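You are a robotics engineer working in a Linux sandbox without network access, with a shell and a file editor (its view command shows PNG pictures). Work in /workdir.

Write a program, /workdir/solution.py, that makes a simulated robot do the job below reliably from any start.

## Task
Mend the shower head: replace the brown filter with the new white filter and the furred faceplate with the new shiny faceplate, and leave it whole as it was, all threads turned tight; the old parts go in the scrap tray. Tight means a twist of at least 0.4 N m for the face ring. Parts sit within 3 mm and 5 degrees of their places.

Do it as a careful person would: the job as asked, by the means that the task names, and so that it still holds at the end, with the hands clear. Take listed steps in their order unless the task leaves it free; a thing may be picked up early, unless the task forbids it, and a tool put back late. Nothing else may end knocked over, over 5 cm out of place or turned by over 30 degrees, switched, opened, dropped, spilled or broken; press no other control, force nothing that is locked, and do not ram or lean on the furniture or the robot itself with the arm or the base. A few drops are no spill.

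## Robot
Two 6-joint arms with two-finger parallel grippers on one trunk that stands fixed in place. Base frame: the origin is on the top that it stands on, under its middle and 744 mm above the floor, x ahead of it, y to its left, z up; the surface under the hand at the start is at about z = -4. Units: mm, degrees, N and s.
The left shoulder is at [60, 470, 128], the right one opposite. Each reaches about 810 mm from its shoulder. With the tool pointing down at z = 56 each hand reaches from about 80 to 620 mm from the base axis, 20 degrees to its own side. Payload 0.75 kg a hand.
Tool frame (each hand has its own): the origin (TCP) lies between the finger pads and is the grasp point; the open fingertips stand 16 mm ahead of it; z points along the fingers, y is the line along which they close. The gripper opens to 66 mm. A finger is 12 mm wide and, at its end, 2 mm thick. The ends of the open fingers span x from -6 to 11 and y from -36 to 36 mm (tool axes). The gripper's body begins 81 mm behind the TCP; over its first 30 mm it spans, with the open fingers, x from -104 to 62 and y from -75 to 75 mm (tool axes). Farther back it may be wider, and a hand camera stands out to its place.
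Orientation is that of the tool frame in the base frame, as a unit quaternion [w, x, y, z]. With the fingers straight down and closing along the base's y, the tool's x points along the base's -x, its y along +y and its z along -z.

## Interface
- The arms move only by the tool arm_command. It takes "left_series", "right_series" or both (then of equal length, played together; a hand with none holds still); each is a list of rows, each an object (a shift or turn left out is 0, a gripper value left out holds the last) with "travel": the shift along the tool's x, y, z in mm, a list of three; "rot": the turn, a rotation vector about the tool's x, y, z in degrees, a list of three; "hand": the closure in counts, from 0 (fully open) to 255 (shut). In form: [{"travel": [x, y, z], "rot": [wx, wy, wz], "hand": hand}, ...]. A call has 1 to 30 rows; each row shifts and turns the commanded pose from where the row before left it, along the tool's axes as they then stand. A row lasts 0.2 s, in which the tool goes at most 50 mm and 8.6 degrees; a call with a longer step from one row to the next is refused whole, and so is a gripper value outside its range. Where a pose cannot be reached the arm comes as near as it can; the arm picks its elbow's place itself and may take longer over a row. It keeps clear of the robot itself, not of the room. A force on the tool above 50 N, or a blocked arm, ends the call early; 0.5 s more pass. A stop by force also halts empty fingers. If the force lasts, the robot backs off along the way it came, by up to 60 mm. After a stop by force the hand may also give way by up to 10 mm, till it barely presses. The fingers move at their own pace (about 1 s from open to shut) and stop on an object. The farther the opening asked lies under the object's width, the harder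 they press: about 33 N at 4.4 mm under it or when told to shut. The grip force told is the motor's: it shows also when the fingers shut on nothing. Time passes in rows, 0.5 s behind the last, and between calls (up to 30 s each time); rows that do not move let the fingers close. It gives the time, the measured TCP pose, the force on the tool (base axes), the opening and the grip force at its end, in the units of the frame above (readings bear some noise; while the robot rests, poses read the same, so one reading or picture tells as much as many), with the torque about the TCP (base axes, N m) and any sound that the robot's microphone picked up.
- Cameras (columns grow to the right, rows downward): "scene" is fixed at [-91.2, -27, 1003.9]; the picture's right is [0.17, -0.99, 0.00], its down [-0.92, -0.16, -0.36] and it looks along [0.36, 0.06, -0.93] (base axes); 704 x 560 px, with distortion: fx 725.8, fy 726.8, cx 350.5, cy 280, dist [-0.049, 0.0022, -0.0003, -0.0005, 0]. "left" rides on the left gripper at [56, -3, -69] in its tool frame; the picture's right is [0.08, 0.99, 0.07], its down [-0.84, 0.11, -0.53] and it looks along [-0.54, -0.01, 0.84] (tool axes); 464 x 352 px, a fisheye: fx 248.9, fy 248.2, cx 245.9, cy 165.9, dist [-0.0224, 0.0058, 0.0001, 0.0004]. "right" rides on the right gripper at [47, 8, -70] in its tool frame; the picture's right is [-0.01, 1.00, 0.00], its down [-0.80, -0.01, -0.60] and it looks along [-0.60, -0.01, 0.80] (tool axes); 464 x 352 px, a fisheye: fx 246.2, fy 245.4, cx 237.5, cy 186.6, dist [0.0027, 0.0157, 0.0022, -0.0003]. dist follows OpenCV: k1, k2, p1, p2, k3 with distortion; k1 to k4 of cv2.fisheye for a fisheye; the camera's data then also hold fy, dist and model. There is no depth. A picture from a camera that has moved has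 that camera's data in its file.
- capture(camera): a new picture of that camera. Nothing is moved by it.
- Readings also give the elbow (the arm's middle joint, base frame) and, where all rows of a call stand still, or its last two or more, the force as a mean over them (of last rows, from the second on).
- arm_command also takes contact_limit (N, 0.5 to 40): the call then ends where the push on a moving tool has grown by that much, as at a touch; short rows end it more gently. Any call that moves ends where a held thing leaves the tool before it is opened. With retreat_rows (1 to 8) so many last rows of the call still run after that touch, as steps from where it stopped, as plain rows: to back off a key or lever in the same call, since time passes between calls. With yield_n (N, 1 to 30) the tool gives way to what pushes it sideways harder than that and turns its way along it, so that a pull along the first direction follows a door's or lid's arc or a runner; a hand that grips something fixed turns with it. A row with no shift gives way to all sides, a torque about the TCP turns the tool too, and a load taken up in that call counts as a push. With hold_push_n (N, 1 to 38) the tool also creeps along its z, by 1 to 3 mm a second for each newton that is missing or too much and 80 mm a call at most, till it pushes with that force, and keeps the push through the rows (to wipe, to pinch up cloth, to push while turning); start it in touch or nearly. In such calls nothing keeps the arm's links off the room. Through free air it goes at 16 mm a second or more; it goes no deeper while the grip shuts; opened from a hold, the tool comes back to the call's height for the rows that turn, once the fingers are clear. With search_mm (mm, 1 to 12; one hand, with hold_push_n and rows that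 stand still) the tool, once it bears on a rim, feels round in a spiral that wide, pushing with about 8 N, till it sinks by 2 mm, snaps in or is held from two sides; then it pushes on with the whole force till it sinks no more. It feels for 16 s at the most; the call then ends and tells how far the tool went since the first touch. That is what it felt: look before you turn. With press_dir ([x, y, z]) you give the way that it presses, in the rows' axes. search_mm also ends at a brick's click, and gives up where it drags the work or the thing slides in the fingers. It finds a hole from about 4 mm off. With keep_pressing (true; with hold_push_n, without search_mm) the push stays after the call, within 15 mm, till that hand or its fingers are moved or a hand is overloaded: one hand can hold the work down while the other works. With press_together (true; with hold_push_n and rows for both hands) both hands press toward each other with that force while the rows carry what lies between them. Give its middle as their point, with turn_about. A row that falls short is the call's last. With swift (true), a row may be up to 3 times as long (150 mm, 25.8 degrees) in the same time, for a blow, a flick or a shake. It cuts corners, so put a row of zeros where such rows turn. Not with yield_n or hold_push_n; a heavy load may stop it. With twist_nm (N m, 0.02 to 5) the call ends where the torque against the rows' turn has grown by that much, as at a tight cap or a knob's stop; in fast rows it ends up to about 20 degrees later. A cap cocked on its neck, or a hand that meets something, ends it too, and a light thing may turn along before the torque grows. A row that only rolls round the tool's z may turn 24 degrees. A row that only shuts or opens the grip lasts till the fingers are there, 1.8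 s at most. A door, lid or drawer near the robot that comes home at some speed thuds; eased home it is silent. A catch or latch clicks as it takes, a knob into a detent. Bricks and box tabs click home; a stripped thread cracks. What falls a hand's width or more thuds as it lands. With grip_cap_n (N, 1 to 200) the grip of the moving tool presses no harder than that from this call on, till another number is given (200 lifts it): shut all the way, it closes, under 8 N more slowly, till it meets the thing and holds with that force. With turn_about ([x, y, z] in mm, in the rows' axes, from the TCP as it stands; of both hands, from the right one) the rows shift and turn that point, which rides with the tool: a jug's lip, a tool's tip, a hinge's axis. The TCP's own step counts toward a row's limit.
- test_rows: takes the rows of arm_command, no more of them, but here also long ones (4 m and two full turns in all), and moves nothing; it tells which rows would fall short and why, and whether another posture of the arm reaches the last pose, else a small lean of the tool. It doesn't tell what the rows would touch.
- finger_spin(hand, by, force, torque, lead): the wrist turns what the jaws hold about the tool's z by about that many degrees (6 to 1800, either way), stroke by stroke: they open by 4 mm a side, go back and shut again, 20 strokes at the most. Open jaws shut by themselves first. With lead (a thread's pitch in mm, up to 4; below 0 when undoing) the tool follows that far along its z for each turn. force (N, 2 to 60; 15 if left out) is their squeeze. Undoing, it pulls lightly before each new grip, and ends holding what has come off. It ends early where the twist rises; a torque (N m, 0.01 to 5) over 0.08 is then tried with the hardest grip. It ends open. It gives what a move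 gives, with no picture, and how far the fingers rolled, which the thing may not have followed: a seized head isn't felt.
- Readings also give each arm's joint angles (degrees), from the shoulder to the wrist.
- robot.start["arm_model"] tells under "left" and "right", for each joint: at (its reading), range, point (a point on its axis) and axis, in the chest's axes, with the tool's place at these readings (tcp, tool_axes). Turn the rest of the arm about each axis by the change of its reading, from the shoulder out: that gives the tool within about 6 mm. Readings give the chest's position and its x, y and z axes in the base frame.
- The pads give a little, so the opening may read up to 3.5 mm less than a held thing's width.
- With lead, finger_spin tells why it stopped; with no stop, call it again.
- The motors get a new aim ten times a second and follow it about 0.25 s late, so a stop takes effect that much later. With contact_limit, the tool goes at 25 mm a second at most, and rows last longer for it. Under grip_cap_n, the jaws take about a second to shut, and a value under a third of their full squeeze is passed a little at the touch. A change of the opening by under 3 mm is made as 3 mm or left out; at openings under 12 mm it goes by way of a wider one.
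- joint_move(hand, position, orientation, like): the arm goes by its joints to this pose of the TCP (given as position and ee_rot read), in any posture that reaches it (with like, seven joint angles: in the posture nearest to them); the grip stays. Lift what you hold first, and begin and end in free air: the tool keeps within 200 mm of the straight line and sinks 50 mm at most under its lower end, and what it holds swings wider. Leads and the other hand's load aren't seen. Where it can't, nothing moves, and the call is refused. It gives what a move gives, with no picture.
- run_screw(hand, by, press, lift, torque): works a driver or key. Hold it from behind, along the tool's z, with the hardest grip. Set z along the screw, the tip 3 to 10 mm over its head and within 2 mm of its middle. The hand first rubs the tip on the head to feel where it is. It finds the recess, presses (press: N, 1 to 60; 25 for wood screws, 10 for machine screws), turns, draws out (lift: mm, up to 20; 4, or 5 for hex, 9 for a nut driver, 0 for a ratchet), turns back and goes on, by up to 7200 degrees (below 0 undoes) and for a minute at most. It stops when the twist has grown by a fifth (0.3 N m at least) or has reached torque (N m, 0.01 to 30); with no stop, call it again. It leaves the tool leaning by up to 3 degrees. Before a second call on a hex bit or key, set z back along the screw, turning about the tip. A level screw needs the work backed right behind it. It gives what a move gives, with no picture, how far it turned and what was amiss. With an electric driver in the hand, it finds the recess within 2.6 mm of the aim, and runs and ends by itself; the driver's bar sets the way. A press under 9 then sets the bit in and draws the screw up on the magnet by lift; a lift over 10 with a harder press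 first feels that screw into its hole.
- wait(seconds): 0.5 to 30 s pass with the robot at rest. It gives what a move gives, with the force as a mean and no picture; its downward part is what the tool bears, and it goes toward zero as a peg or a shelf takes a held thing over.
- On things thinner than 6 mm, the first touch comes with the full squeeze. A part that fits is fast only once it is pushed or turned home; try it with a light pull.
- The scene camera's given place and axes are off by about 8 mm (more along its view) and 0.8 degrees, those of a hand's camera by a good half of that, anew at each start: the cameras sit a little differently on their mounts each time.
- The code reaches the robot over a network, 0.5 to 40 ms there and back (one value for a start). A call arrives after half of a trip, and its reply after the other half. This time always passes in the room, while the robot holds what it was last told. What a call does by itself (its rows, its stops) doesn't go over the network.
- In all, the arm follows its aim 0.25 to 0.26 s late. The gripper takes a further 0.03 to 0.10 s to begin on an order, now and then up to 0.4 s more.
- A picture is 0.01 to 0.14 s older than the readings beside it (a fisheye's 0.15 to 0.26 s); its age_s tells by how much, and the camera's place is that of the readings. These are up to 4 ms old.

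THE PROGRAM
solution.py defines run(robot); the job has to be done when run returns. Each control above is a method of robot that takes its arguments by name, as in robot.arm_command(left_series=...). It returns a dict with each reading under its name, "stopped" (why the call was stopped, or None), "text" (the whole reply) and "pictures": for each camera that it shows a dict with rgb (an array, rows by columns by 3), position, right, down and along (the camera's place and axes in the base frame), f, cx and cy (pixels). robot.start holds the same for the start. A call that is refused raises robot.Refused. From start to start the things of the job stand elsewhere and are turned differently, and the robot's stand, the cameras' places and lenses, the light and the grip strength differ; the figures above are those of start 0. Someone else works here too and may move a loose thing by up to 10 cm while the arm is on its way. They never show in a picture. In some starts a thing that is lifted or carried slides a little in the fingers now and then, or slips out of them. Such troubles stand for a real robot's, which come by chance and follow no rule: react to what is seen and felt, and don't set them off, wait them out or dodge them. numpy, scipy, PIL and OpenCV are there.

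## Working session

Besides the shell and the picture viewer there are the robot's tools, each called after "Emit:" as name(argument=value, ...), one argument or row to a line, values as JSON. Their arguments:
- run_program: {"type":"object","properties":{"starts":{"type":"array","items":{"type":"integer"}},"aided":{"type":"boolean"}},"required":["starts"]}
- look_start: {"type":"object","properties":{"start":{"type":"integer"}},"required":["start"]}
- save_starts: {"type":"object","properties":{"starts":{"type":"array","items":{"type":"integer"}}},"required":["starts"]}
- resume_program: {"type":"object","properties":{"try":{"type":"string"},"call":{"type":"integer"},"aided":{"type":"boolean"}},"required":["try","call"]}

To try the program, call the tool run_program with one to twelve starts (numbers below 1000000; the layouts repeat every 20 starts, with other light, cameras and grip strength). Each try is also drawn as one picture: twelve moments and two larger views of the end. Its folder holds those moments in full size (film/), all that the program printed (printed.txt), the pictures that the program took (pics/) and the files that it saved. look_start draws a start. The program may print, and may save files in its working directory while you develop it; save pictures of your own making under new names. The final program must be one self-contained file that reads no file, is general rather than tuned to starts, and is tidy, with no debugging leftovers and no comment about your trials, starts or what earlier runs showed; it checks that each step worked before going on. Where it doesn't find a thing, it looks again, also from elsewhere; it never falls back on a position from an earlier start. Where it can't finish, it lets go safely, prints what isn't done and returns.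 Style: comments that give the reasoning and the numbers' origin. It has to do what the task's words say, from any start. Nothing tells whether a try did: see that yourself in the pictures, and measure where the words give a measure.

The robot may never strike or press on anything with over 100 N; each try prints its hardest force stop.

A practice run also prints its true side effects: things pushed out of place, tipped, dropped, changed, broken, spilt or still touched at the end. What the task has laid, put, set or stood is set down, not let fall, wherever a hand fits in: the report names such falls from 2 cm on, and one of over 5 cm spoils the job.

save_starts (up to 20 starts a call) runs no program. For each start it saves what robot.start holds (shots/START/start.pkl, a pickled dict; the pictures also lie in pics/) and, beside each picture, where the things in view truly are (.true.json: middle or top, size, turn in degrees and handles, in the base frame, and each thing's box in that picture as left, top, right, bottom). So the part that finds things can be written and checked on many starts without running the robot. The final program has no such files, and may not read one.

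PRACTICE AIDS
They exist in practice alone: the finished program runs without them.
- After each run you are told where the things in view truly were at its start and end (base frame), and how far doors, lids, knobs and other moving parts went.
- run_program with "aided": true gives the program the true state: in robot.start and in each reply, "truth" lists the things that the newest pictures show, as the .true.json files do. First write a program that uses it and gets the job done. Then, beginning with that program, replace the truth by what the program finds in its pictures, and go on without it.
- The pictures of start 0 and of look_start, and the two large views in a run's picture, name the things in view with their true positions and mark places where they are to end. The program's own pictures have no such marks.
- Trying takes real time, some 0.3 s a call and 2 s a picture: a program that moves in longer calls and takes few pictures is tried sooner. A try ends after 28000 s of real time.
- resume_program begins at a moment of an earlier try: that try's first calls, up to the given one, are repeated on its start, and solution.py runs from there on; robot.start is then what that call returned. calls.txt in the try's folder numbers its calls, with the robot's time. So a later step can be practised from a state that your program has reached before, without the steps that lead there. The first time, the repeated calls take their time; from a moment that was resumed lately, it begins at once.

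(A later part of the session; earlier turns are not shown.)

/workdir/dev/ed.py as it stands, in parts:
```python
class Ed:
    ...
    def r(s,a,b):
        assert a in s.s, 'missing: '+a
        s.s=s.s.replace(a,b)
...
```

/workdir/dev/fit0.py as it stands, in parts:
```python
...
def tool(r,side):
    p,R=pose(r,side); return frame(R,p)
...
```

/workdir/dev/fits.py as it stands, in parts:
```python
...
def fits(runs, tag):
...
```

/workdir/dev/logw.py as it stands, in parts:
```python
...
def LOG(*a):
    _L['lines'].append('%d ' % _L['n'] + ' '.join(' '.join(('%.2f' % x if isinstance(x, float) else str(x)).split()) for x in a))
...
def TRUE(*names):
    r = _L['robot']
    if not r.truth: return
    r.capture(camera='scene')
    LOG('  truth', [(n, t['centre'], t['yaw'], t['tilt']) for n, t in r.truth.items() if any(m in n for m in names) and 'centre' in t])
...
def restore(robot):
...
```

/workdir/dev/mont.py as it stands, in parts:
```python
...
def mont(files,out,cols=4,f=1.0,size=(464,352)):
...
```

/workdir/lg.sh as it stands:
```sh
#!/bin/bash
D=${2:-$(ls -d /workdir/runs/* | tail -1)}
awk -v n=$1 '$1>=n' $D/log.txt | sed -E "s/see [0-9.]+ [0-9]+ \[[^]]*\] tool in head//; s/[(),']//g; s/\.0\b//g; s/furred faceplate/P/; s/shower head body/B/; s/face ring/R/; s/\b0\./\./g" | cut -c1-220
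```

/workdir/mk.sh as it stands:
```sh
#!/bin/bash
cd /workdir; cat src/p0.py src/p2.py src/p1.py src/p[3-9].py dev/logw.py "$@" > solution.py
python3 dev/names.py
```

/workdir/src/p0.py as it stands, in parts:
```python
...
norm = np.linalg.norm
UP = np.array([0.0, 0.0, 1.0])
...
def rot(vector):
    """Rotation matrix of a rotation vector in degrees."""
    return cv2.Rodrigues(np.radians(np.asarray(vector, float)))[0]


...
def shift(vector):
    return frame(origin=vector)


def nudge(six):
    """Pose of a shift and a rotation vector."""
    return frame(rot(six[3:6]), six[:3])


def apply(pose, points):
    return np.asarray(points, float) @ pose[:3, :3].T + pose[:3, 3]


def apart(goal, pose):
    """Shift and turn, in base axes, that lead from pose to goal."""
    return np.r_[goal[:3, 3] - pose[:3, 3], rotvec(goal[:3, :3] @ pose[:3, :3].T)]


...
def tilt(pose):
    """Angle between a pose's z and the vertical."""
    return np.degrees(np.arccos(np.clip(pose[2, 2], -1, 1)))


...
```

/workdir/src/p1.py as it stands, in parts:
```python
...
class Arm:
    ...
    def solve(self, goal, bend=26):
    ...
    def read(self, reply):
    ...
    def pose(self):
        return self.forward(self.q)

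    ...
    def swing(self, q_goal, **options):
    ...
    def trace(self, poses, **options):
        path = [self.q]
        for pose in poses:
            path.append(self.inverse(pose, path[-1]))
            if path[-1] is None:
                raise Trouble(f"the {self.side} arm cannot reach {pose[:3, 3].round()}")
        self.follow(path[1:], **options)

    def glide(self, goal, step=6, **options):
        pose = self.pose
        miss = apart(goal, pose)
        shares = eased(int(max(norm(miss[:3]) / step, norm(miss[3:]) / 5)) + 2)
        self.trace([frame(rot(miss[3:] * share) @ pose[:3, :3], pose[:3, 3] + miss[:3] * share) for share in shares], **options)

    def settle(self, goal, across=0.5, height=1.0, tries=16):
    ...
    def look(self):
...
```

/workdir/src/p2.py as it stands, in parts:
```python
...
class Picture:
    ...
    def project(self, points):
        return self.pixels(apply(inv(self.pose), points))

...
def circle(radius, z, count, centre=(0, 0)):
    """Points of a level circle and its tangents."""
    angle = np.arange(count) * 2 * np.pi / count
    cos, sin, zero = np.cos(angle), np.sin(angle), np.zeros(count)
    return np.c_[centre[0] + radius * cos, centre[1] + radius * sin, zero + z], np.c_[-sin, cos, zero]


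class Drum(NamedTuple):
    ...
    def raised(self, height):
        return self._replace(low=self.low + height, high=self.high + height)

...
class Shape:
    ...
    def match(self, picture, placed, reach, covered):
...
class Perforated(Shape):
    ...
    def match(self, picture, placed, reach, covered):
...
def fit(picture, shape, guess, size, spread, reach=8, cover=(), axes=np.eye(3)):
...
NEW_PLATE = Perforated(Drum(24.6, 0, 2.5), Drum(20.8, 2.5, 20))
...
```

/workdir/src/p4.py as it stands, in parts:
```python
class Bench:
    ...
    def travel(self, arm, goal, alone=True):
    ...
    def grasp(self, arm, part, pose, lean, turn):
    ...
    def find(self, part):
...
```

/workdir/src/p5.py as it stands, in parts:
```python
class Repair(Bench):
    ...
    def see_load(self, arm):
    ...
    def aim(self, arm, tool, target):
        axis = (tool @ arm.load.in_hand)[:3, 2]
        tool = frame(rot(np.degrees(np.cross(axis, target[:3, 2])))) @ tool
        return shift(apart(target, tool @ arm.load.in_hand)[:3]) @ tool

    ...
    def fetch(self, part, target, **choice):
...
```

```bash
cd /workdir && cat dev/logw.py dev/e5.py dev/e7.py dev/res.py dev/ed.py dev/show.py dev/fits.py; ls runs/017_start8 | head -30; ./lg.sh 0 runs/019_start8 | head -60
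```

```text
import pickle, os, traceback
np.set_printoptions(precision=2, suppress=True, linewidth=220)
_L = dict(lines=[], n=0, pics=[], robot=None)
def LOG(*a):
    _L['lines'].append('%d ' % _L['n'] + ' '.join(' '.join(('%.2f' % x if isinstance(x, float) else str(x)).split()) for x in a))
def DBG(v): _L.setdefault('dbg', []).append(v)
def DRAW(picture, points, targets, share, pose=None, size=1):
    _L['fit'] = (picture.pose.copy(), cv2.imencode('.png', picture.blind)[1], pose, size, share)
    _L['last'] = (picture, picture.project(points), targets, share)
def KEEP(tag=''):
    if 'last' not in _L: return
    picture, uv, targets, share = _L.pop('last'); z = 2; _L['pics'].append((_L['n'], tag, *_L['fit']))
    im = cv2.resize(picture.rgb[..., ::-1].astype(np.uint8), None, fx=z, fy=z, interpolation=cv2.INTER_CUBIC)
    cs, _ = cv2.findContours(cv2.resize(picture.blind, None, fx=z, fy=z), cv2.RETR_LIST, cv2.CHAIN_APPROX_SIMPLE); cv2.drawContours(im, cs, -1, (0, 160, 160), 1)
    for b in targets: cv2.circle(im, tuple(int(v) for v in (b + .5) * z), 1, (0, 0, 255), -1)
    for a in uv: cv2.circle(im, tuple(int(v) for v in (a + .5) * z), 1, (0, 255, 0), -1)
    cv2.putText(im, '%s %.2f' % (tag, share), (5, 690), 0, 1, (0, 255, 255), 2)
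    cv2.imwrite('fit_%04d_%s.jpg' % (_L['n'], tag.replace(' ', '_')), im, [1, 88])
class Logged:
    def __init__(s, robot):
        s._r, s.start, s.Refused, s.log = robot, robot.start, robot.Refused, [('start', {}, robot.start)]
        s.truth = {t['name']: t for t in robot.start.get('truth') or []}; _L['robot'] = s
    def __getattr__(s, name):
        def f(**kw):
            r = getattr(s._r, name)(**kw); _L['n'] += 1
            keep = dict(r)
            keep['pictures'] = {c: dict(p, rgb=cv2.imencode('.png', np.asarray(p['rgb']))[1]) for c, p in (r.get('pictures') or {}).items()}
            s.log.append((name, kw, keep))
            if name == 'capture': s.truth.update({t['name']: t for t in r.get('truth') or []})
            extra = {k: v for k, v in r.items() if v and not k.startswith(('left_', 'right_', 'chest', 'left joints', 'right joints')) and k not in ('text', 'clock', 'truth', 'pictures', 'taken')}
            if extra: LOG('  !', name, r.get('clock'), extra)
            return r
        return f
    def save(s):
        pickle.dump(_L['pics'], open('fits.pkl', 'wb')); pickle.dump(s.log, open('log.pkl', 'wb')); open('log.txt', 'w').write('\n'.join(_L['lines']) + '\n')
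def TRUE(*names):
    r = _L['robot']
    if not r.truth: return
    r.capture(camera='scene')
    LOG('  truth', [(n, t['centre'], t['yaw'], t['tilt']) for n, t in r.truth.items() if any(m in n for m in names) and 'centre' in t])
def run(robot):
    robot = Logged(robot)
    try: main(robot)
    except BaseException:
        LOG(traceback.format_exc()); print("CRASH", traceback.format_exc().split("\n")[-2])
    finally: robot.save()
import base64, zlib
def CHECKPOINT(B, name):
    def plain(o, skip): return {k: v for k, v in vars(o).items() if k not in skip}
    st = dict(arms=[dict(plain(a, ('robot', 'reply', 'load')), load=a.load and B.parts.index(a.load)) for a in B.arms],
              parts=[dict(pose=p.pose, in_hand=p.in_hand) for p in B.parts], step=name,
              bench={k: getattr(B, k) for k in ('size', 'scene_error', 'leaflet', 'tray_walls', 'tray', 'tray_half')})
    open('state_%d.b64' % _L['n'], 'wb').write(base64.b64encode(zlib.compress(pickle.dumps(st)))); LOG('STEP', name)
def STEPS(steps):
    return steps[[n for n, _ in steps].index(_L['step']):] if 'step' in _L else steps
def restore(robot):
    st = pickle.loads(zlib.decompress(base64.b64decode(STATE)))
    class Fake: start = pickle.loads(zlib.decompress(base64.b64decode(START)))
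    B = Repair(Fake); B.robot = robot; vars(B).update(st['bench']); _L['step'] = st['step']
    for p, d in zip(B.parts, st['parts']): vars(p).update(d)
    r = robot.wait(seconds=0.5)
    for a, d in zip(B.arms, st['arms']): vars(a).update(d); a.robot = robot; a.load = a.load and B.parts[a.load]; a.read(r)
    return B
def main(robot):
    Repair(robot).mend(); LOG('END')
def main(robot):
    trials(restore(robot))
def trials(self):
    arm, ring = self.ring_arm, self.ring
    self.find(ring)
    target = shift([*apply(self.new_plate.pose, UP * 20 * self.size)[:2], self.table + 92 * self.size])
    self.fetch(ring, target, arms=[arm], leans=[0]); tool = self.grasp(arm, ring, target, 0, 150)
    self.travel(arm, tool)
    for k in range(8):
        aside = rot(UP * 137.5 * k)[:, 0] * 1.5
        for h in (32, 14):
            self.see_load(arm); tool = self.aim(arm, tool, shift(aside) @ target); arm.glide(shift(UP * h) @ tool, step=4)
        P = self.look(arm); holes = fit(P, NEW_PLATE, self.new_plate.pose, self.size, (2, 2, .3, 0.5, 0.5, 0.1), 8)
        self.see_load(arm); tool = self.aim(arm, tool, shift(aside) @ target)
        arm.settle(shift(UP * 13) @ tool, 0.45, 1.5)
        arm.glide(shift(UP * 5) @ tool, step=3, free=False)
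        LOG('TRIAL', k, aside[:2], holes.share, apart(holes.pose, self.new_plate.pose)[:2], apart(arm.pose, tool)[:3], arm.force[2])
        for j, radius in enumerate((1, 1.7, 2.4, 3)):
            if arm.pose[2, 3] - tool[2, 3] < 7: break
            z = 5.5
            arm.trace([shift(rot(UP * 360 * s)[:, 0] * radius + UP * z) @ tool @ nudge([0, 0, 0, 0, 0, 70 * (j + s)]) for s in np.linspace(0, 1, 27)], free=False, twist_nm=0.35)
            LOG('  orbit', radius, z, apart(arm.pose, tool)[:3], arm.force[2])
        arm.glide(shift(UP * 18) @ arm.pose, step=3, free=False); TRUE('ring', 'body')
    TRUE('shiny', 'body')
# res.py run n main.py : build solution with embedded state
import sys,pickle,base64,zlib,os
run,n,main=sys.argv[1:4]
st=pickle.load(open(f'/workdir/runs/{run}/log.pkl','rb'))[0][2]
if 'arm_model' not in st: st=pickle.load(open('/workdir/shots/0/start.pkl','rb'))
st=dict(st,pictures={c:{k:v for k,v in p.items() if k!='rgb'} for c,p in st['pictures'].items()})
open('/tmp/state.py','w').write('STATE=%r\nSTART=%r\n'%(open(f'/workdir/runs/{run}/state_{n}.b64').read(),base64.b64encode(zlib.compress(pickle.dumps(st)))))
os.system('/workdir/mk.sh /tmp/state.py '+main)
class Ed:
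    def __init__(s,f): s.f='/workdir/'+f; s.s=open(s.f).read()
    def __enter__(s): return s
    def __exit__(s,t,*a):
        if t is None: open(s.f,'w').write(s.s)
    def r(s,a,b):
        assert a in s.s, 'missing: '+a
        s.s=s.s.replace(a,b)
    def b(s,a,b,new):
        i=s.s.index(a); j=s.s.index(b,i+1) if b else len(s.s); s.s=s.s[:i]+new+s.s[j:]
# show.py cols scale run:n[,n...] ...   (run like 014_start5)
import sys,pickle,cv2,numpy as np
sys.path.insert(0,'/workdir/dev'); from mont import mont
ims=[]
for a in sys.argv[3:]:
    run,ns=a.split(':'); log=pickle.load(open('/workdir/runs/'+run+'/log.pkl','rb'))
    for n in ns.split(','):
        n=int(n)%len(log)
        while not log[n][2]['pictures']: n+=1
        p=list(log[n][2]['pictures'].values())[0]; im=cv2.imdecode(p['rgb'],1)[...,::-1].copy()
        cv2.putText(im,'%s:%d'%(run,n),(4,16),0,.55,(0,255,255),1); ims.append(im)
mont(ims,'/workdir/v/a.png',int(sys.argv[1]),float(sys.argv[2]))
exec(open('/workdir/dev/lib.py').read())
import re
def fits(runs, tag):
    for run in runs:
        log=load(run); txt=open(run+'/log.txt').read().split('\n')
        cal=[l for l in txt if ' calib ' in l][-1]; head=np.array(re.findall(r'\[([^\]]*)\]',cal)[2].split(),float)
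        for n,t,cam,blind,pose,size,share in pickle.load(open(run+'/fits.pkl','rb')):
            if t==tag:
                P=pic(log[n]); P.pose=cam; P.blind=cv2.imdecode(blind,0)
                side=log[n][1]['camera']; k=n
                while side+'_grip_width' not in log[k][2]: k-=1
                held=log[k][2][side+'_finger_force']>5
                where='hand' if held else 'head' if norm(pose[:2,3]-head[:2])<10 else 'table'
                yield run,n,P,pose,size,share,head,where
calls.txt
film
film.png
fit_0005_fingers.jpg
fit_0006_fingers.jpg
fit_0009_head.jpg
fit_0011_head.jpg
fit_0013_head.jpg
fit_0015_head.jpg
fit_0017_head.jpg
fit_0020_head.jpg
fit_0022_head.jpg
fit_0025_head.jpg
fit_0027_head.jpg
fit_0030_head.jpg
fit_0033_head.jpg
fit_0035_head.jpg
fit_0037_head.jpg
fit_0039_head.jpg
fit_0042_head.jpg
fit_0044_head.jpg
fit_0047_head.jpg
fit_0049_head.jpg
fit_0052_head.jpg
fit_0062_face_ring.jpg
fit_0064_face_ring.jpg
fit_0066_face_ring.jpg
fit_0078_face_ring.jpg
fit_0090_face_ring.jpg
fit_0102_face_ring.jpg
1 plan R 2.00 right .00
4 see R .95 63 [-1.57 -1.16 .59 .01 .01 -. ]
6 see R .95 63 [ .27 -.57 -.16 -. .02 . ]
8 see R .91 60 [ .11 .17 -.69 -.04 .03 . ]
12 closed R -.58
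16 stand .97 71 [ 1.37 -.04 .12]
16 see R .83 43 [ 1.45 .42 -.93 .39 -.74 -. ]
18 see R .88 46 [ .14 .46 -.24 .23 -.23 -. ]
21 see R .85 44 [-.05 -.05 -.05 -.31 -.01 . ]
22 TRIAL 0 [1.5 . ] 1.00 [-.81 -1.06] [1.41 .54 9.11] 10.96
23 orbit 1 5.50 [ 3.01 -.37 9.41] 1.44
24 orbit 1.70 5.50 [1.8 .52 9.88] 2.87
25 orbit 2.40 5.50 [ 1.11 -.17 6.09] -1.33
27 truth [R [244 -9 121] -167 1 B [241 -10 46] -103 0]
28 stand 1.00 73 [-1.13 -.01 .14]
28 see R .67 35 [-.38 -.25 -.18 .54 -2.14 -.02]
28 see R .69 36 [-.32 -.2 -.33 .35 -2.79 -.02]
30 ! arm_command 752.00 {right hand out of reach approached as far as the arm can: row 6 row 6: joint 6 at its end 1 is at the shoulder; short by 2 mm and 6 degrees}
31 see R .90 47 [ .42 .6 -.07 .55 .18 .02]
34 see R .87 45 [-.36 -.67 -.89 2.28 -.39 .07]
35 ! arm_command 756.80 {right hand out of reach approached as far as the arm can: row 1 row 1: joint 6 at its end 1 is at the shoulder; short by 9 mm and 2 degrees}
40 ! arm_command 762.00 {right hand out of reach approached as far as the arm can: row 1 row 1: joint 6 at its end 1 is at the shoulder; short by 4 mm and 1 degrees}
50 settle 15 16 [ -2.66 4.31 3.79 -1.16 1.98 -35.42]
51 TRIAL 1 [-1.11 1.01] 1.00 [.04 .15] [ 7.61 -2.14 8.75] 16.38
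52 ! arm_command 779.10 {right hand out of reach approached as far as the arm can: row 8 row 8: joint 6 at its end 1 is at the shoulder; short by 12 mm and 3 degrees}
52 orbit 1 5.50 [ 8.78 -1.67 8.97] 23.20
53 ! arm_command 781.30 {right hand out of reach approached as far as the arm can: row 8 row 8: joint 6 at its end 1 is at the shoulder; short by 8 mm and 2 degrees}
53 orbit 1.70 5.50 [13.44 -7.26 8.9 ] 14.70
54 ! arm_command 782.50 {right hand out of reach approached as far as the arm can: row 3 row 3: joint 6 at its end 1 is at the shoulder; short by 2 mm and 3 degrees}
54 orbit 2.40 5.50 [14.42 -8.49 8.94] 17.00
55 ! arm_command 784.60 {right hand out of reach approached as far as the arm can: row 8 row 8: joint 6 at its end 1 is at the shoulder; short by 13 mm and 3 degrees}
55 orbit 3 5.50 [15.87 -7.48 8.59] 17.50
56 ! arm_command 785.40 {right hand out of reach approached as far as the arm can: row 1 row 1: joint 6 at its end 1 is at the shoulder; short by 2 mm and 8 degrees}
57 truth [R [256 -15 106] 69 7 B [244 -11 47] -103 5]
58 see R .81 42 [-.47 -.12 .89 -1.94 1.65 .31]
59 ! arm_command 786.50 {right hand out of reach approached as far as the arm can: row 2 row 2: joint 6 at its end 1 is at the shoulder; short by 8 mm and 4 degrees}
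60 see R .81 42 [-.25 -1.43 2.43 -3.27 .81 .36]
63 unseen R .00
63 Traceback most recent call last: File "solution.py" line 1514 in run try: mainrobot ~~~~^^^^^^^ File "solution.py" line 1538 in main trialsrestorerobot ~~~~~~^^^^^^^^^^^^^^^^ File "solution.py" line 1550 in trials sel
```

View /workdir/start0/pics/000_scene.png

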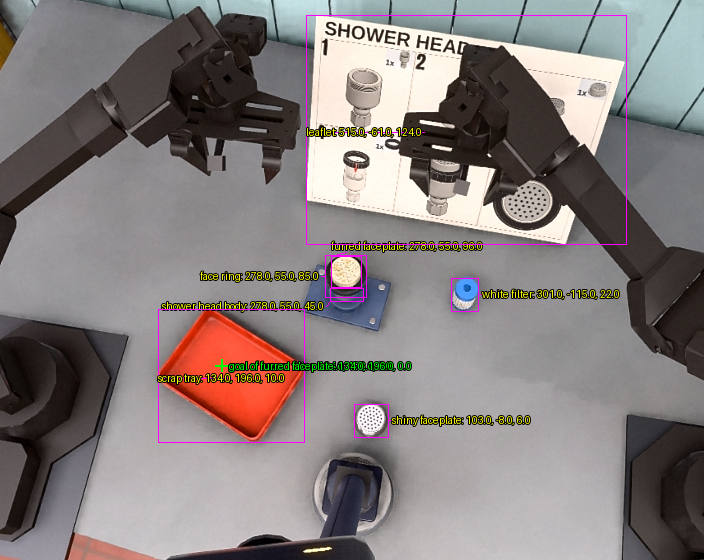

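```bash
cd /workdir && cat > dev/e7.py <<'EOF'
def main(robot):
    trials(restore(robot))
def trials(self):
    arm, ring = self.ring_arm, self.ring
    self.find(ring)
    target = shift([*apply(self.new_plate.pose, UP * 20 * self.size)[:2], self.table + 92 * self.size])
    self.fetch(ring, target, arms=[arm], leans=[0]); tool = self.grasp(arm, ring, target, 0, 150)
    self.travel(arm, tool)
    for k in range(12):
        aside = rot(UP * 137.5 * k)[:, 0] * (1.5 if k < 8 else 0)
        for h in (32, 14):
            self.see_load(arm); tool = self.aim(arm, tool, shift(aside) @ target); arm.glide(shift(UP * h) @ tool, step=4)
        P = self.look(arm); holes = fit(P, NEW_PLATE, self.new_plate.pose, self.size, (2, 2, .3, 0.5, 0.5, 0.1), 8)
        if holes.share > 0.87: target[:2, 3] = apply(holes.pose, UP * 20 * self.size)[:2]
        self.see_load(arm); tool = self.aim(arm, tool, shift(aside) @ target)
        arm.settle(shift(UP * 13) @ tool, 0.45, 1.5)
        arm.glide(shift(UP * 5) @ tool, step=3, free=False)
        LOG('TRIAL', k, aside[:2], holes.share, apart(holes.pose, self.new_plate.pose)[:2], apart(arm.pose, tool)[:3], arm.force[2])
        for j, radius in enumerate((1.2, 2, 2.6, 3.2)):
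            if arm.pose[2, 3] - tool[2, 3] < 7: break
            z = 5.5
            if k % 2 == 0:
                arm.trace([shift(rot(UP * 360 * s)[:, 0] * radius + UP * z) @ tool @ nudge([0, 0, 0, 0, 0, 70 * (j + s)]) for s in np.linspace(0, 1, 27)], free=False, twist_nm=0.35)
            else:
                arm.trace([shift(rot(UP * 360 * s)[:, 0] * radius + UP * z) @ tool for s in np.linspace(0, 1, 27)], free=False)
            LOG('  orbit', radius, z, apart(arm.pose, tool)[:3], arm.force[2])
        arm.glide(shift(UP * 25) @ arm.pose, step=3, free=False); TRUE('ring', 'body')
        arm.swing(arm.solve(shift(UP * 32) @ tool))
    TRUE('shiny', 'body')
EOF
python3 dev/res.py 017_start8 344 dev/e7.py; grep -n STEP runs/017_start8/log.txt
```

```text
60:216 STEP fit the white filter
98:307 STEP fit the shiny faceplate
116:344 STEP screw the face ring tight
```

Emit:
resume_program(
  try="017_start8",
  call=344,
  aided=true,
)

```text
start 8: the program ran to its end; ended at 1042 s after 234 calls; force stops 0; side effects: sh ring is still touched; picture: runs/020_start8/film.png
truly, at the start (base frame, mm): white filter middle [96.0, 6.0, 22.0], turned -99.0 degrees; shiny faceplate middle [108.0, -262.0, 5.0], turned 129.0 degrees; face ring middle [241.0, -11.0, 88.0], turned -103.0 degrees; furred faceplate middle [241.0, -11.0, 100.0], turned -103.0 degrees; scrap top [269.0, 243.0, -2.0], turned -136.0 degrees; leaflet middle [496.0, -155.0, 120.0], turned -93.0 degrees; shower head body middle [241.0, -11.0, 46.0], turned -103.0 degrees; scrap tray middle [269.0, 243.0, 8.0], turned -136.0 degrees
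truly, at the end (base frame, mm): shiny faceplate middle [240.0, -11.0, 100.0], turned -22.0 degrees; face ring middle [242.0, -15.0, 135.0], turned 39.0 degrees; brown filter middle [247.0, 220.0, 26.0], turned -87.0 degrees; furred faceplate middle [295.0, 266.0, 8.0], turned -19.0 degrees; scrap top [269.0, 243.0, -2.0], turned -136.0 degrees; shower head body middle [241.0, -10.0, 46.0], turned -102.0 degrees; scrap tray middle [269.0, 243.0, 8.0], turned -136.0 degrees; leaflet middle [496.0, -155.0, 120.0], turned -93.0 degrees
```

```bash
cd /workdir && ./lg.sh 0 | grep -v "see R"
```

```text
1 plan R 2.00 right .00
14 closed R -.58
18 stand .92 67 [1.19 .07 .17]
36 TRIAL 0 [1.5 . ] 1.00 [-.75 -1.13] [ 1.04 .93 10.15] 5.23
37 orbit 1.20 5.50 [3.13 .61 9.93] 2.39
38 orbit 2 5.50 [ 3.74 .42 10.05] 1.19
39 orbit 2.60 5.50 [2.04 .22 5.92] -1.83
41 truth [R [244 -9 126] -171 1 B [241 -11 46] -103 0]
54 TRIAL 1 [-1.11 1.01] 1.00 [-.17 -1.77] [ 1.16 .5 10.13] 10.43
55 orbit 1.20 5.50 [ 1.35 .89 10.31] 2.90
56 orbit 2 5.50 [ 2.07 -.9 5.63] -1.95
58 truth [R [243 -10 125] 39 1 B [241 -11 46] -102 0]
71 TRIAL 2 [ .13 -1.49] .96 [-.02 -1.56] [ 1.31 -.32 7.95] 9.17
72 orbit 1.20 5.50 [ 1.71 -.23 4.14] -1.21
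74 truth [R [243 -13 123] -31 2 B [241 -11 46] -103 0]
87 TRIAL 3 [.91 1.19] .92 [-.02 -2.98] [ 1.11 -1.4 4.64] 3.05
89 truth [R [243 -15 138] 39 20 B [241 -11 46] -103 0]
101 TRIAL 4 [-1.48 -.26] .95 [ .17 -2.82] [ 1.63 -.55 5.42] 3.08
103 truth [R [239 -15 141] 39 24 B [241 -11 46] -103 0]
118 TRIAL 5 [ 1.27 -.81] 1.00 [ .27 -2.96] [ .82 -1.18 4.66] 2.83
120 truth [R [241 -16 141] 39 25 B [241 -11 46] -103 0]
141 TRIAL 6 [-.39 1.45] 1.00 [ .09 -2.98] [ .29 -.4 5.11] 3.12
143 truth [R [240 -13 141] 39 19 B [241 -11 46] -103 0]
154 TRIAL 7 [-.69 -1.33] 1.00 [ .04 -3.25] [ 1.28 -.41 5.56] 2.98
156 truth [R [239 -16 141] 39 23 B [241 -11 46] -103 0]
172 TRIAL 8 [. .] 1.00 [ .03 -2.96] [ .01 -.45 6.61] 3.46
174 truth [R [240 -16 142] 39 25 B [241 -11 46] -103 0]
190 TRIAL 9 [-. .] 1.00 [ .25 -3.19] [ 1.22 2.27 13.33] 10.26
191 orbit 1.20 5.50 [ 1.53 3.13 12.78] 4.65
192 orbit 2 5.50 [ 1.32 2.82 12.46] 4.31
193 orbit 2.60 5.50 [ 1.74 2.92 12.27] 4.84
194 orbit 3.20 5.50 [ 1.63 2.92 12.26] 4.22
196 truth [R [240 -13 140] 39 35 B [241 -10 46] -102 0]
198 stand .83 35 [-.78 .79 -. ]
210 TRIAL 10 [ . -.] .93 [ 1.37 -.54] [-.36 .89 7.21] 3.09
211 orbit 1.20 5.50 [2.26 .97 5.7 ] -.45
213 truth [R [241 -11 140] -31 27 B [241 -10 46] -102 0]
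217 stand 1.00 59 [-1.21 1.17 -.03]
219 stand .85 52 [-1.64 .11 .51]
228 TRIAL 11 [. .] .36 [1.65 5.13] [.4 .88 4.68] 5.36
230 truth [R [239 -16 129] 40 16 B [241 -11 46] -103 0]
234 truth [shiny faceplate [240 -11 100] -22 0 B [241 -10 46] -102 0]
```

```bash
cd /workdir && ./lg.sh 56 | head -50; python3 dev/show.py 3 0.9 020_start8:66,76,82,89,91,96
```

```text
56 orbit 2 5.50 [ 2.07 -.9 5.63] -1.95
58 truth [R [243 -10 125] 39 1 B [241 -11 46] -102 0]
60 see R .71 36 [ .46 .02 .21 .33 -.26 -.01]
62 see R .52 28 [ .34 .3 -6.72 .02 -.48 -.01]
62 see R .65 31 [ 1.29 1.9 2.43 14.09 -17.37 -.44]
65 see R .62 31 [ -1.48 -1.49 -1.59 -11.99 16.49 .33]
65 see R .65 31 [ -2.18 -2.39 -2.65 -14.97 19.2 .6 ]
71 TRIAL 2 [ .13 -1.49] .96 [-.02 -1.56] [ 1.31 -.32 7.95] 9.17
72 orbit 1.20 5.50 [ 1.71 -.23 4.14] -1.21
74 truth [R [243 -13 123] -31 2 B [241 -11 46] -103 0]
76 see R .56 30 [-1.4 1.48 -7.97 .99 -.82 -.01]
76 see R .64 30 [ -3.11 -.47 -11.89 -8.02 10.57 .2 ]
78 see R .53 25 [-.02 -1.53 6.43 -1.19 1.75 .07]
78 see R .65 31 [ .01 -.04 -.66 -1.07 1.13 -.02]
81 see R .57 27 [-.46 -1.72 6.7 -1.2 1.6 .05]
81 see R .67 32 [-.16 -.18 -.34 -.98 .97 -.03]
87 TRIAL 3 [.91 1.19] .92 [-.02 -2.98] [ 1.11 -1.4 4.64] 3.05
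89 truth [R [243 -15 138] 39 20 B [241 -11 46] -103 0]
91 see R .57 26 [-.48 -1.31 6.94 -.33 .55 .05]
91 see R .69 34 [-.18 .43 -.04 -.69 .89 .03]
93 see R .59 27 [-.2 -1.47 7.1 -.14 .35 .05]
93 see R .69 34 [ .39 .14 .27 -.29 .21 -.03]
96 see R .57 26 [-.75 -1.73 6.67 -.24 .45 .05]
96 see R .65 32 [-.11 -.17 -.22 -.71 .86 .02]
101 TRIAL 4 [-1.48 -.26] .95 [ .17 -2.82] [ 1.63 -.55 5.42] 3.08
103 truth [R [239 -15 141] 39 24 B [241 -11 46] -103 0]
105 see R .61 28 [-.56 -1.44 6.57 .13 -.07 .02]
105 see R .69 34 [ .17 .34 -.13 .04 .08 .04]
107 see R .61 28 [-.89 -1.19 6.6 .4 -.01 .12]
107 see R .69 34 [-.07 .47 -.27 -.02 .22 .06]
110 see R .59 27 [-1.05 -1.67 6.75 -.19 .58 .11]
110 see R .67 33 [ .08 -.07 .19 -.25 .35 .02]
118 TRIAL 5 [ 1.27 -.81] 1.00 [ .27 -2.96] [ .82 -1.18 4.66] 2.83
120 truth [R [241 -16 141] 39 25 B [241 -11 46] -103 0]
122 see R .57 26 [-.92 -1.13 6.18 .32 .02 .11]
122 see R .67 33 [ .1 .46 -.54 -.09 .27 .05]
124 see R .61 28 [-1.17 -.87 6.53 .34 .13 .16]
124 see R .63 31 [ .05 .67 -.14 -.1 .37 .08]
124 see R .65 31 [ 1.61 1.54 2.96 8.38 -9.68 -.21]
124 see R .66 31 [ 1.27 1.56 2.11 7.13 -8.01 -.12]
127 see R .66 31 [-.76 -.11 -1.19 -1.86 2.41 .05]
141 TRIAL 6 [-.39 1.45] 1.00 [ .09 -2.98] [ .29 -.4 5.11] 3.12
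143 truth [R [240 -13 141] 39 19 B [241 -11 46] -103 0]
145 see R .59 27 [-.42 -1.2 7.06 -1.02 1.5 .07]
145 see R .65 31 [-.16 .49 .1 -.73 .81 -.01]
147 see R .59 27 [-.37 -1.25 7.09 -.49 1. .09]
147 see R .65 32 [ .06 .28 .02 -.58 .79 .02]
150 see R .55 26 [-.73 -1.62 6.77 -.54 .88 .05]
150 see R .67 33 [-.06 -.22 -.24 -.69 .84 .01]
154 TRIAL 7 [-.69 -1.33] 1.00 [ .04 -3.25] [ 1.28 -.41 5.56] 2.98
```

View /workdir/v/a.png

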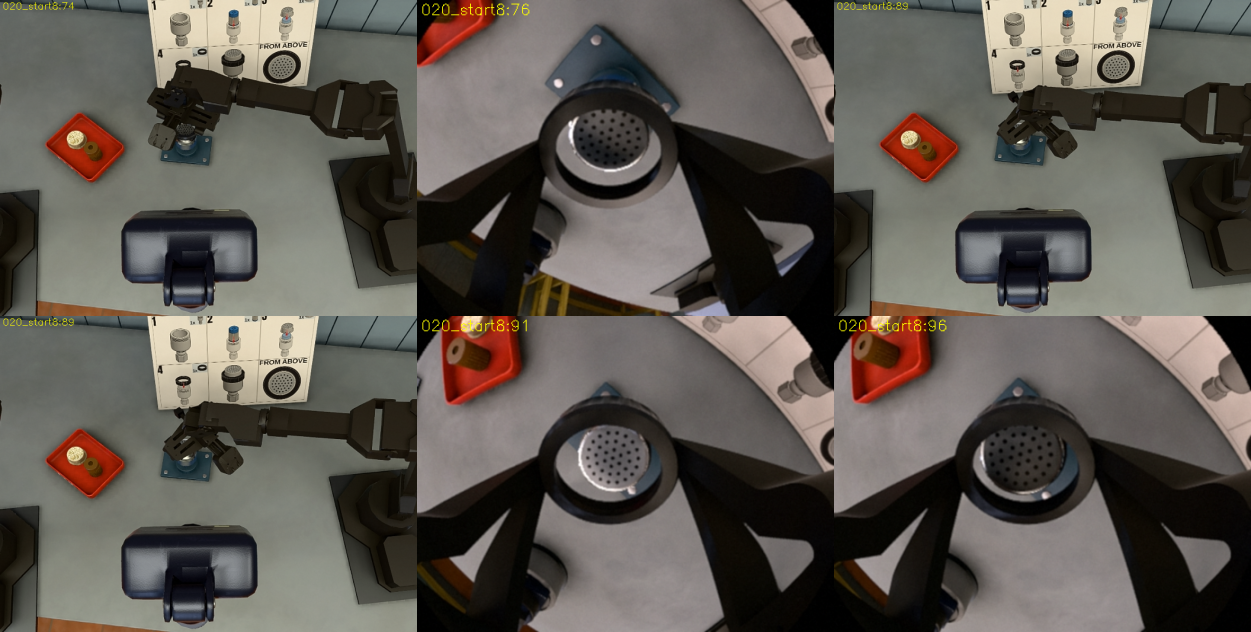

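```bash
cd /workdir && cat dev/mont.py dev/lib.py; ls runs/020_start8 | grep fit_ | head -30; python3 - <<'EOF'
import sys,cv2; sys.path.insert(0,'dev')
from mont import mont
import glob
fs=[glob.glob('runs/020_start8/fit_%04d_face*'%n)[0] for n in (18,43,60,62,65,91)]
mont([cv2.imread(f)[100:560,180:720] for f in fs],'v/a.png',3,1.0)
EOF
```

```text
import sys,cv2,numpy as np,os
def mont(files,out,cols=4,f=1.0,size=(464,352)):
    ims=[]
    for p in files:
        im=cv2.imread(p) if isinstance(p,str) else p
        im=cv2.resize(im,(int(size[0]*f),int(size[1]*f)),interpolation=cv2.INTER_CUBIC if f>1 else cv2.INTER_AREA)
        if isinstance(p,str): cv2.putText(im,os.path.basename(p)[:-4],(4,14),0,.5,(0,255,255),1)
        ims.append(im)
    while len(ims)%cols: ims.append(np.zeros_like(ims[0]))
    cv2.imwrite(out,np.vstack([np.hstack(ims[i:i+cols]) for i in range(0,len(ims),cols)]))
if __name__=='__main__':
    mont(sys.argv[3:],'/workdir/v/a.png',int(sys.argv[1]),float(sys.argv[2]))
import sys; sys.path.insert(0,'/workdir/dev')
import glob
for f in ('src/p0.py','src/p2.py','src/p1.py',*sorted(glob.glob('/workdir/src/p[3-9].py')),'dev/logw.py'):
    f=f if f[0]=='/' else '/workdir/'+f
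    exec(compile(open(f).read(),f,'exec'))
from mont import mont
def load(run):
    log=pickle.load(open(run+'/log.pkl','rb'))
    return log
def pic(entry,cam=None):
    ps=entry[2]['pictures']; p=ps[cam] if cam else list(ps.values())[0]
    return Picture(dict(p,rgb=cv2.imdecode(p['rgb'],1)) if p['rgb'].ndim<3 else p)
fit_0004_face_ring.jpg
fit_0006_face_ring.jpg
fit_0008_face_ring.jpg
fit_0018_face_ring.jpg
fit_0018_stand.jpg
fit_0020_face_ring.jpg
fit_0023_face_ring.jpg
fit_0044_face_ring.jpg
fit_0046_face_ring.jpg
fit_0049_face_ring.jpg
fit_0060_face_ring.jpg
fit_0062_face_ring.jpg
fit_0065_face_ring.jpg
fit_0076_face_ring.jpg
fit_0078_face_ring.jpg
fit_0081_face_ring.jpg
fit_0091_face_ring.jpg
fit_0093_face_ring.jpg
fit_0096_face_ring.jpg
fit_0105_face_ring.jpg
fit_0107_face_ring.jpg
fit_0110_face_ring.jpg
fit_0122_face_ring.jpg
fit_0124_face_ring.jpg
fit_0127_face_ring.jpg
fit_0145_face_ring.jpg
fit_0147_face_ring.jpg
fit_0150_face_ring.jpg
fit_0158_face_ring.jpg
fit_0160_face_ring.jpgTraceback (most recent call last):
  File "<stdin>", line 4, in <module>
IndexError: list index out of range
```

View /workdir/v/a.png

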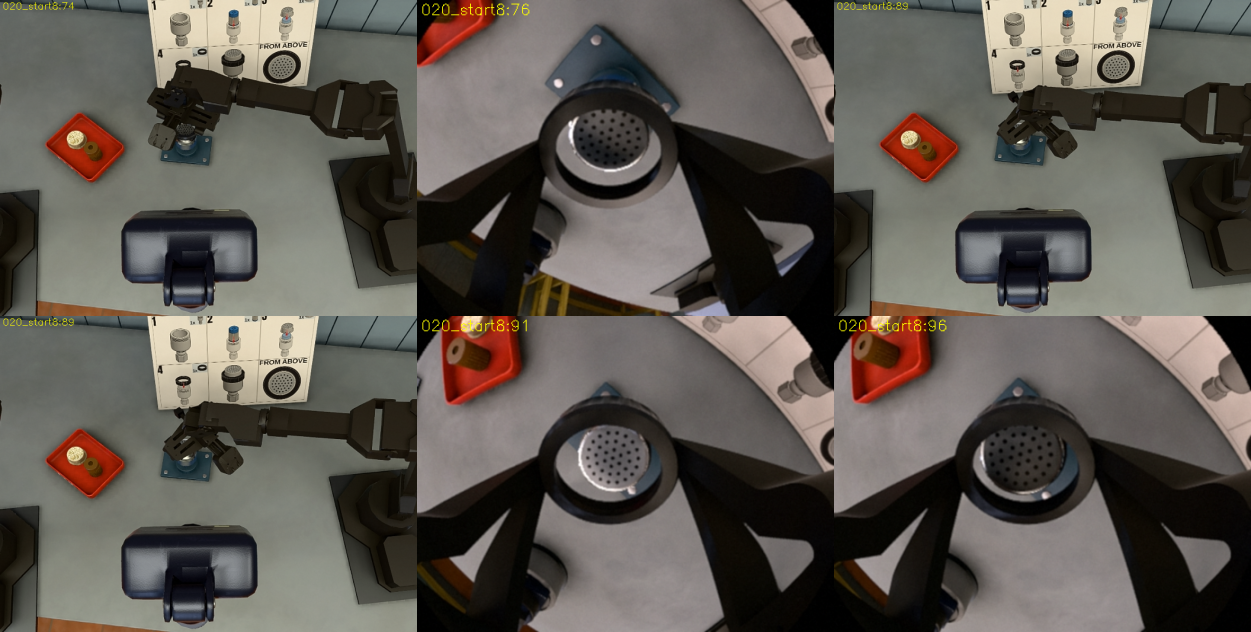

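```bash
cd /workdir && python3 - <<'EOF'
import sys,cv2; sys.path.insert(0,'dev')
from mont import mont
import glob,numpy as np
fs=[glob.glob('runs/020_start8/fit_%04d_face*'%n)[0] for n in (8,44,60,62,65,91)]
mont([(255*(cv2.imread(f)[100:510,180:720]/255.)**.6).astype(np.uint8) for f in fs],'v/a.png',3,1.1)
EOF
```

```text
(no output)
```

View /workdir/v/a.png

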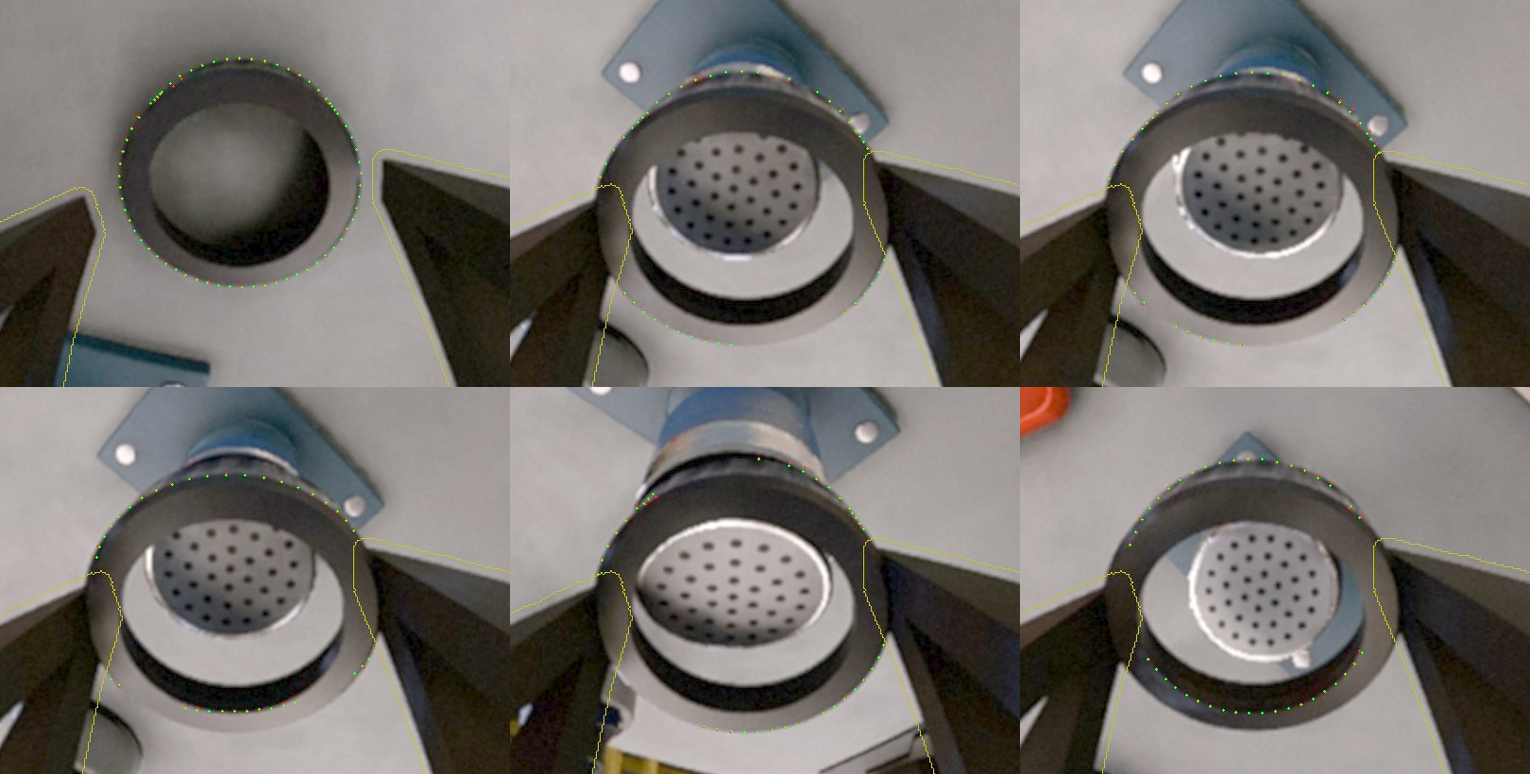

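```bash
cd /workdir && python3 - <<'EOF'
import sys; sys.path.insert(0,'dev')
from ed import Ed
with Ed('src/p2.py') as e:
    e.r('''class Slab(NamedTuple):''','''class Bore(NamedTuple):
    low_radius: float
    high_radius: float
    high: float
    tone: str

    def outline(self, eye):
        ends, found = [(self.low_radius, 0), (self.high_radius, self.high)], []
        for (radius, z), (other_radius, other_z) in (ends, ends[::-1]):
            points, tangents = circle(radius, z, int(2 * radius) + 2)
            crossing = points + (eye - points) * (other_z - z) / (eye[2] - z + 1e-9)
            through = norm(crossing[:, :2], axis=1) < other_radius
            found.append((points[through], -tangents[through]))
        return [np.vstack(column) for column in zip(*found)]

    def hides(self, points, eye, margin):
        return np.zeros(len(points), bool)


class Slab(NamedTuple):''')
EOF
sed -n '/^class Shape/,/^class Fingers/p' src/p2.py | head -30; cat dev/scale.py dev/fp.py
```

```text
class Shape:
    enough = 0.5

    def __init__(self, *pieces):
        self.pieces = pieces
        self.height = max(piece.high for piece in pieces)

    def under(self, other, height):
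        return Shape(*self.pieces, *(piece.raised(height) for piece in other.pieces))

    def hides(self, points, eye):
        return np.any([piece.hides(points, eye, 1.5) for piece in self.pieces], axis=0)

    def outline(self, eye):
        found = []
        for piece in self.pieces:
            if piece.tone:
                points, tangents = piece.outline(eye)
                hidden = np.zeros(len(points), bool)
                for other in self.pieces:
                    if other is not piece:
                        hidden |= other.hides(points, eye, 1.0 if isinstance(piece, Slab) else -0.1)
                    if other.tone == piece.tone and isinstance(piece, Drum) and other.high == piece.low:
                        hidden |= other.hides(points, 2 * points - eye, -0.1)
                found.append((points[~hidden], tangents[~hidden], np.full((~hidden).sum(), piece.tone)))
        return [np.concatenate(column) for column in zip(*found)]

    def match(self, picture, placed, reach, covered):
        points, tangents, tones = self.outline(apply(inv(placed), picture.pose[:3, 3]))
        pixels = picture.project(apply(placed, points))
import json,numpy as np
def feats(things):
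    T={t['name']:t for t in things}
    z0=np.mean([T[n]['foot_top_z'][0] for n in ('white filter','shiny faceplate','leaflet') if n in T])
    b,r,f,w=T['shower head body'],T['face ring'],T['furred faceplate'],T['white filter']
    return [b['size'][0],b['size'][2],*(np.array(b['foot_top_z'])-z0),*r['size'],*(np.array(r['foot_top_z'])-z0),f['size'][0],f['size'][2],*(np.array(f['foot_top_z'])-z0),w['size'][0],w['size'][2]]
X=np.array([feats(json.load(open(f'/workdir/shots/{s}/pics/000_scene.true.json'))['things']) for s in range(20)])
sc=X.sum(1); sc=sc/sc.mean()*X[:,0].mean()/50
NOM=(X/sc[:,None]).mean(0)
def scale(things): return np.dot(feats(things),NOM)/np.dot(NOM,NOM)
if __name__=='__main__':
    for n,a,b,i in zip('bD bL b0 b1 rD rD2 rH r0 r1 fD fH f0 f1 wD wH'.split(),NOM,(X/sc[:,None]).std(0),range(99)): print(n,a.round(2),b.round(2),np.polyfit(sc,X[:,i],1).round(1),end=' | ')
    print(sc.round(3))
exec(open('/workdir/dev/fits.py').read())
runs=sorted(glob.glob(sys.argv[1])); rng=np.random.default_rng(0)
SH={'face ring':(RING,RING_SEAT),'furred faceplate':(OLD_PLATE,RIM),'shiny faceplate':(NEW_PLATE,RIM),'brown filter':(OLD_FILTER,FILTER_SEAT),'white filter':(NEW_FILTER,FILTER_SEAT)}
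res={}
for tag,(S,seat) in SH.items():
    for run,n,P,pose,size,share,head,where in fits(runs,tag):
        if tag=='face ring' and rng.random()<.5: continue
        cover=[(STAND,shift(head))]+([(OLD_PLATE,shift(head+UP*RIM*size))] if tag=='face ring' else [])
        s=fit(P,S,pose,size,(2,2,3,1.5,1.5,.1),13,cover); res.setdefault((tag,'TRUE '+where),[]).append(s.share)
        if where=='head' and tag!='face ring':
            for t2,(S2,seat2) in SH.items():
                if t2!=tag: res.setdefault((t2,'false on '+tag),[]).append(fit(P,S2,shift(head+UP*seat2*size),size,(2,2,4,1.5,1.5,.1),13,cover).share)
        if where=='table':
            res.setdefault((tag,'false table'),[]).append(fit(P,S,shift(rot(UP*rng.random()*360)[:,0]*70)@pose,size,(8,8,.7,.3,.3,.1),20,cover).share)
            res.setdefault((tag,'half off'),[]).append((lambda s:s.share*(norm(apart(s.pose,pose))>3))(fit(P,S,shift(rot(UP*rng.random()*360)[:,0]*rng.uniform(10,40))@pose,size,(8,8,.7,.3,.3,.1),13,cover)))
for k in sorted(res):
    v=np.sort(res[k])
    if 'TRUE' in k[1]: print(k,len(v),v[:4],np.median(v).round(2))
    elif v[-1]>.2: print(k,len(v),v[-4:])
```

```bash
cd /workdir && python3 - <<'EOF'
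import sys; sys.path.insert(0,'dev')
from ed import Ed
with Ed('src/p2.py') as e:
    e.r('''                    if other is not piece:
''','''                    if other is not piece and not isinstance(piece, Bore):
''')
    e.r('''        return Shape(*self.pieces, *(piece.raised(height) for piece in other.pieces))''','''        return Shape(*self.pieces, *(piece.raised(height) for piece in other.pieces if isinstance(piece, Drum)))''')
    e.r('''RING = Shape(Drum(28.45, 0, 16, "dark"))''','''RING = Shape(Drum(28.45, 0, 16, "dark"), Bore(25.3, 21.3, 16, "dark"))''')
EOF
cat > dev/bore.py <<'EOF'
exec(open('/workdir/dev/fits.py').read())
data=[d for d in fits(sorted(glob.glob('runs/01[34]*')),'face ring') if norm(d[3][:2,3]-d[6][:2])>30 or d[3][2,3]-d[6][2]>112]
print(len(data))
data=data[::2]
def ev(lo,hi,H=16,R=28.45):
    S=Shape(Drum(R,0,H,'dark'),Bore(lo,hi,H,'dark')); out=[]
    for run,n,P,pose,size,share,head,where in data:
        s=fit(P,S,pose,size,(2,2,2,2,2,.1),5); sc=np.diag([size]*3+[1])
        pts,nm,tg,ex=S.match(P,s.pose@sc,2,lambda p:np.zeros(len(p),bool)); m=((P.project(apply(s.pose@sc,pts))-tg)*nm).sum(1); r=norm(pts[:,:2],axis=1)
        out.append([s.share,np.sqrt(np.mean(np.minimum(m*m,1)))]+[np.median(m[k]) if k.any() else np.nan for k in ((r>28)&(pts[:,2]>15),(r>28)&(pts[:,2]<1),(r<28)&(pts[:,2]>15),(r<28)&(pts[:,2]<1))]+[apart(s.pose,pose)[2],tilt(s.pose)])
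    print(lo,hi,H,R,np.nanmean(out,0))
for a in ((25.3,21.3),(25.3,21.6),(24.5,21.3),(26,21.3),(23.5,21.3)): ev(*a)
EOF
python3 dev/bore.py
```

```text
70
25.3 21.3 16 28.45 [ 0.71  0.48  0.08  0.08 -0.14  0.74  0.16  1.45]
25.3 21.6 16 28.45 [ 0.69  0.49  0.07 -0.06 -0.21  0.75  0.24  2.08]
24.5 21.3 16 28.45 [ 0.68  0.44  0.02  0.12 -0.04  0.9   0.2   1.39]
26 21.3 16 28.45 [ 0.71  0.52  0.11  0.05 -0.15  0.95  0.15  1.27]
23.5 21.3 16 28.45 [ 0.66  0.44  0.02  0.09 -0.05  0.83  0.21  1.46]
```

```bash
cd /workdir && cat > /tmp/t.py <<'EOF'
exec(open('/workdir/dev/fits.py').read())
data=[d for d in fits(sorted(glob.glob('runs/01[34]*')),'face ring') if norm(d[3][:2,3]-d[6][:2])>30 or d[3][2,3]-d[6][2]>112]
ims=[]
for run,n,P,pose,size,share,head,where in data[3::12]:
    z=4; im=cv2.resize((255*(P.rgb[...,::-1]/255)**.6).astype(np.uint8),None,fx=z,fy=z,interpolation=cv2.INTER_CUBIC)
    for r,h,c in ((28.45,16,(0,255,0)),(21.3,16,(0,255,255)),(25.3,0,(0,0,255)),(22,0,(255,0,255))):
        for a in P.project(apply(pose,circle(r,h,60)[0]*size)): cv2.circle(im,tuple(int(v) for v in (a+.5)*z),2,c,-1)
    c=(P.project(apply(pose,UP*8))*z).astype(int); ims.append(cv2.getRectSubPix(im,(700,530),tuple(c.astype(float))))
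mont(ims,'v/a.png',3,1.1)
EOF
python3 /tmp/t.py
```

```text
(no output)
```

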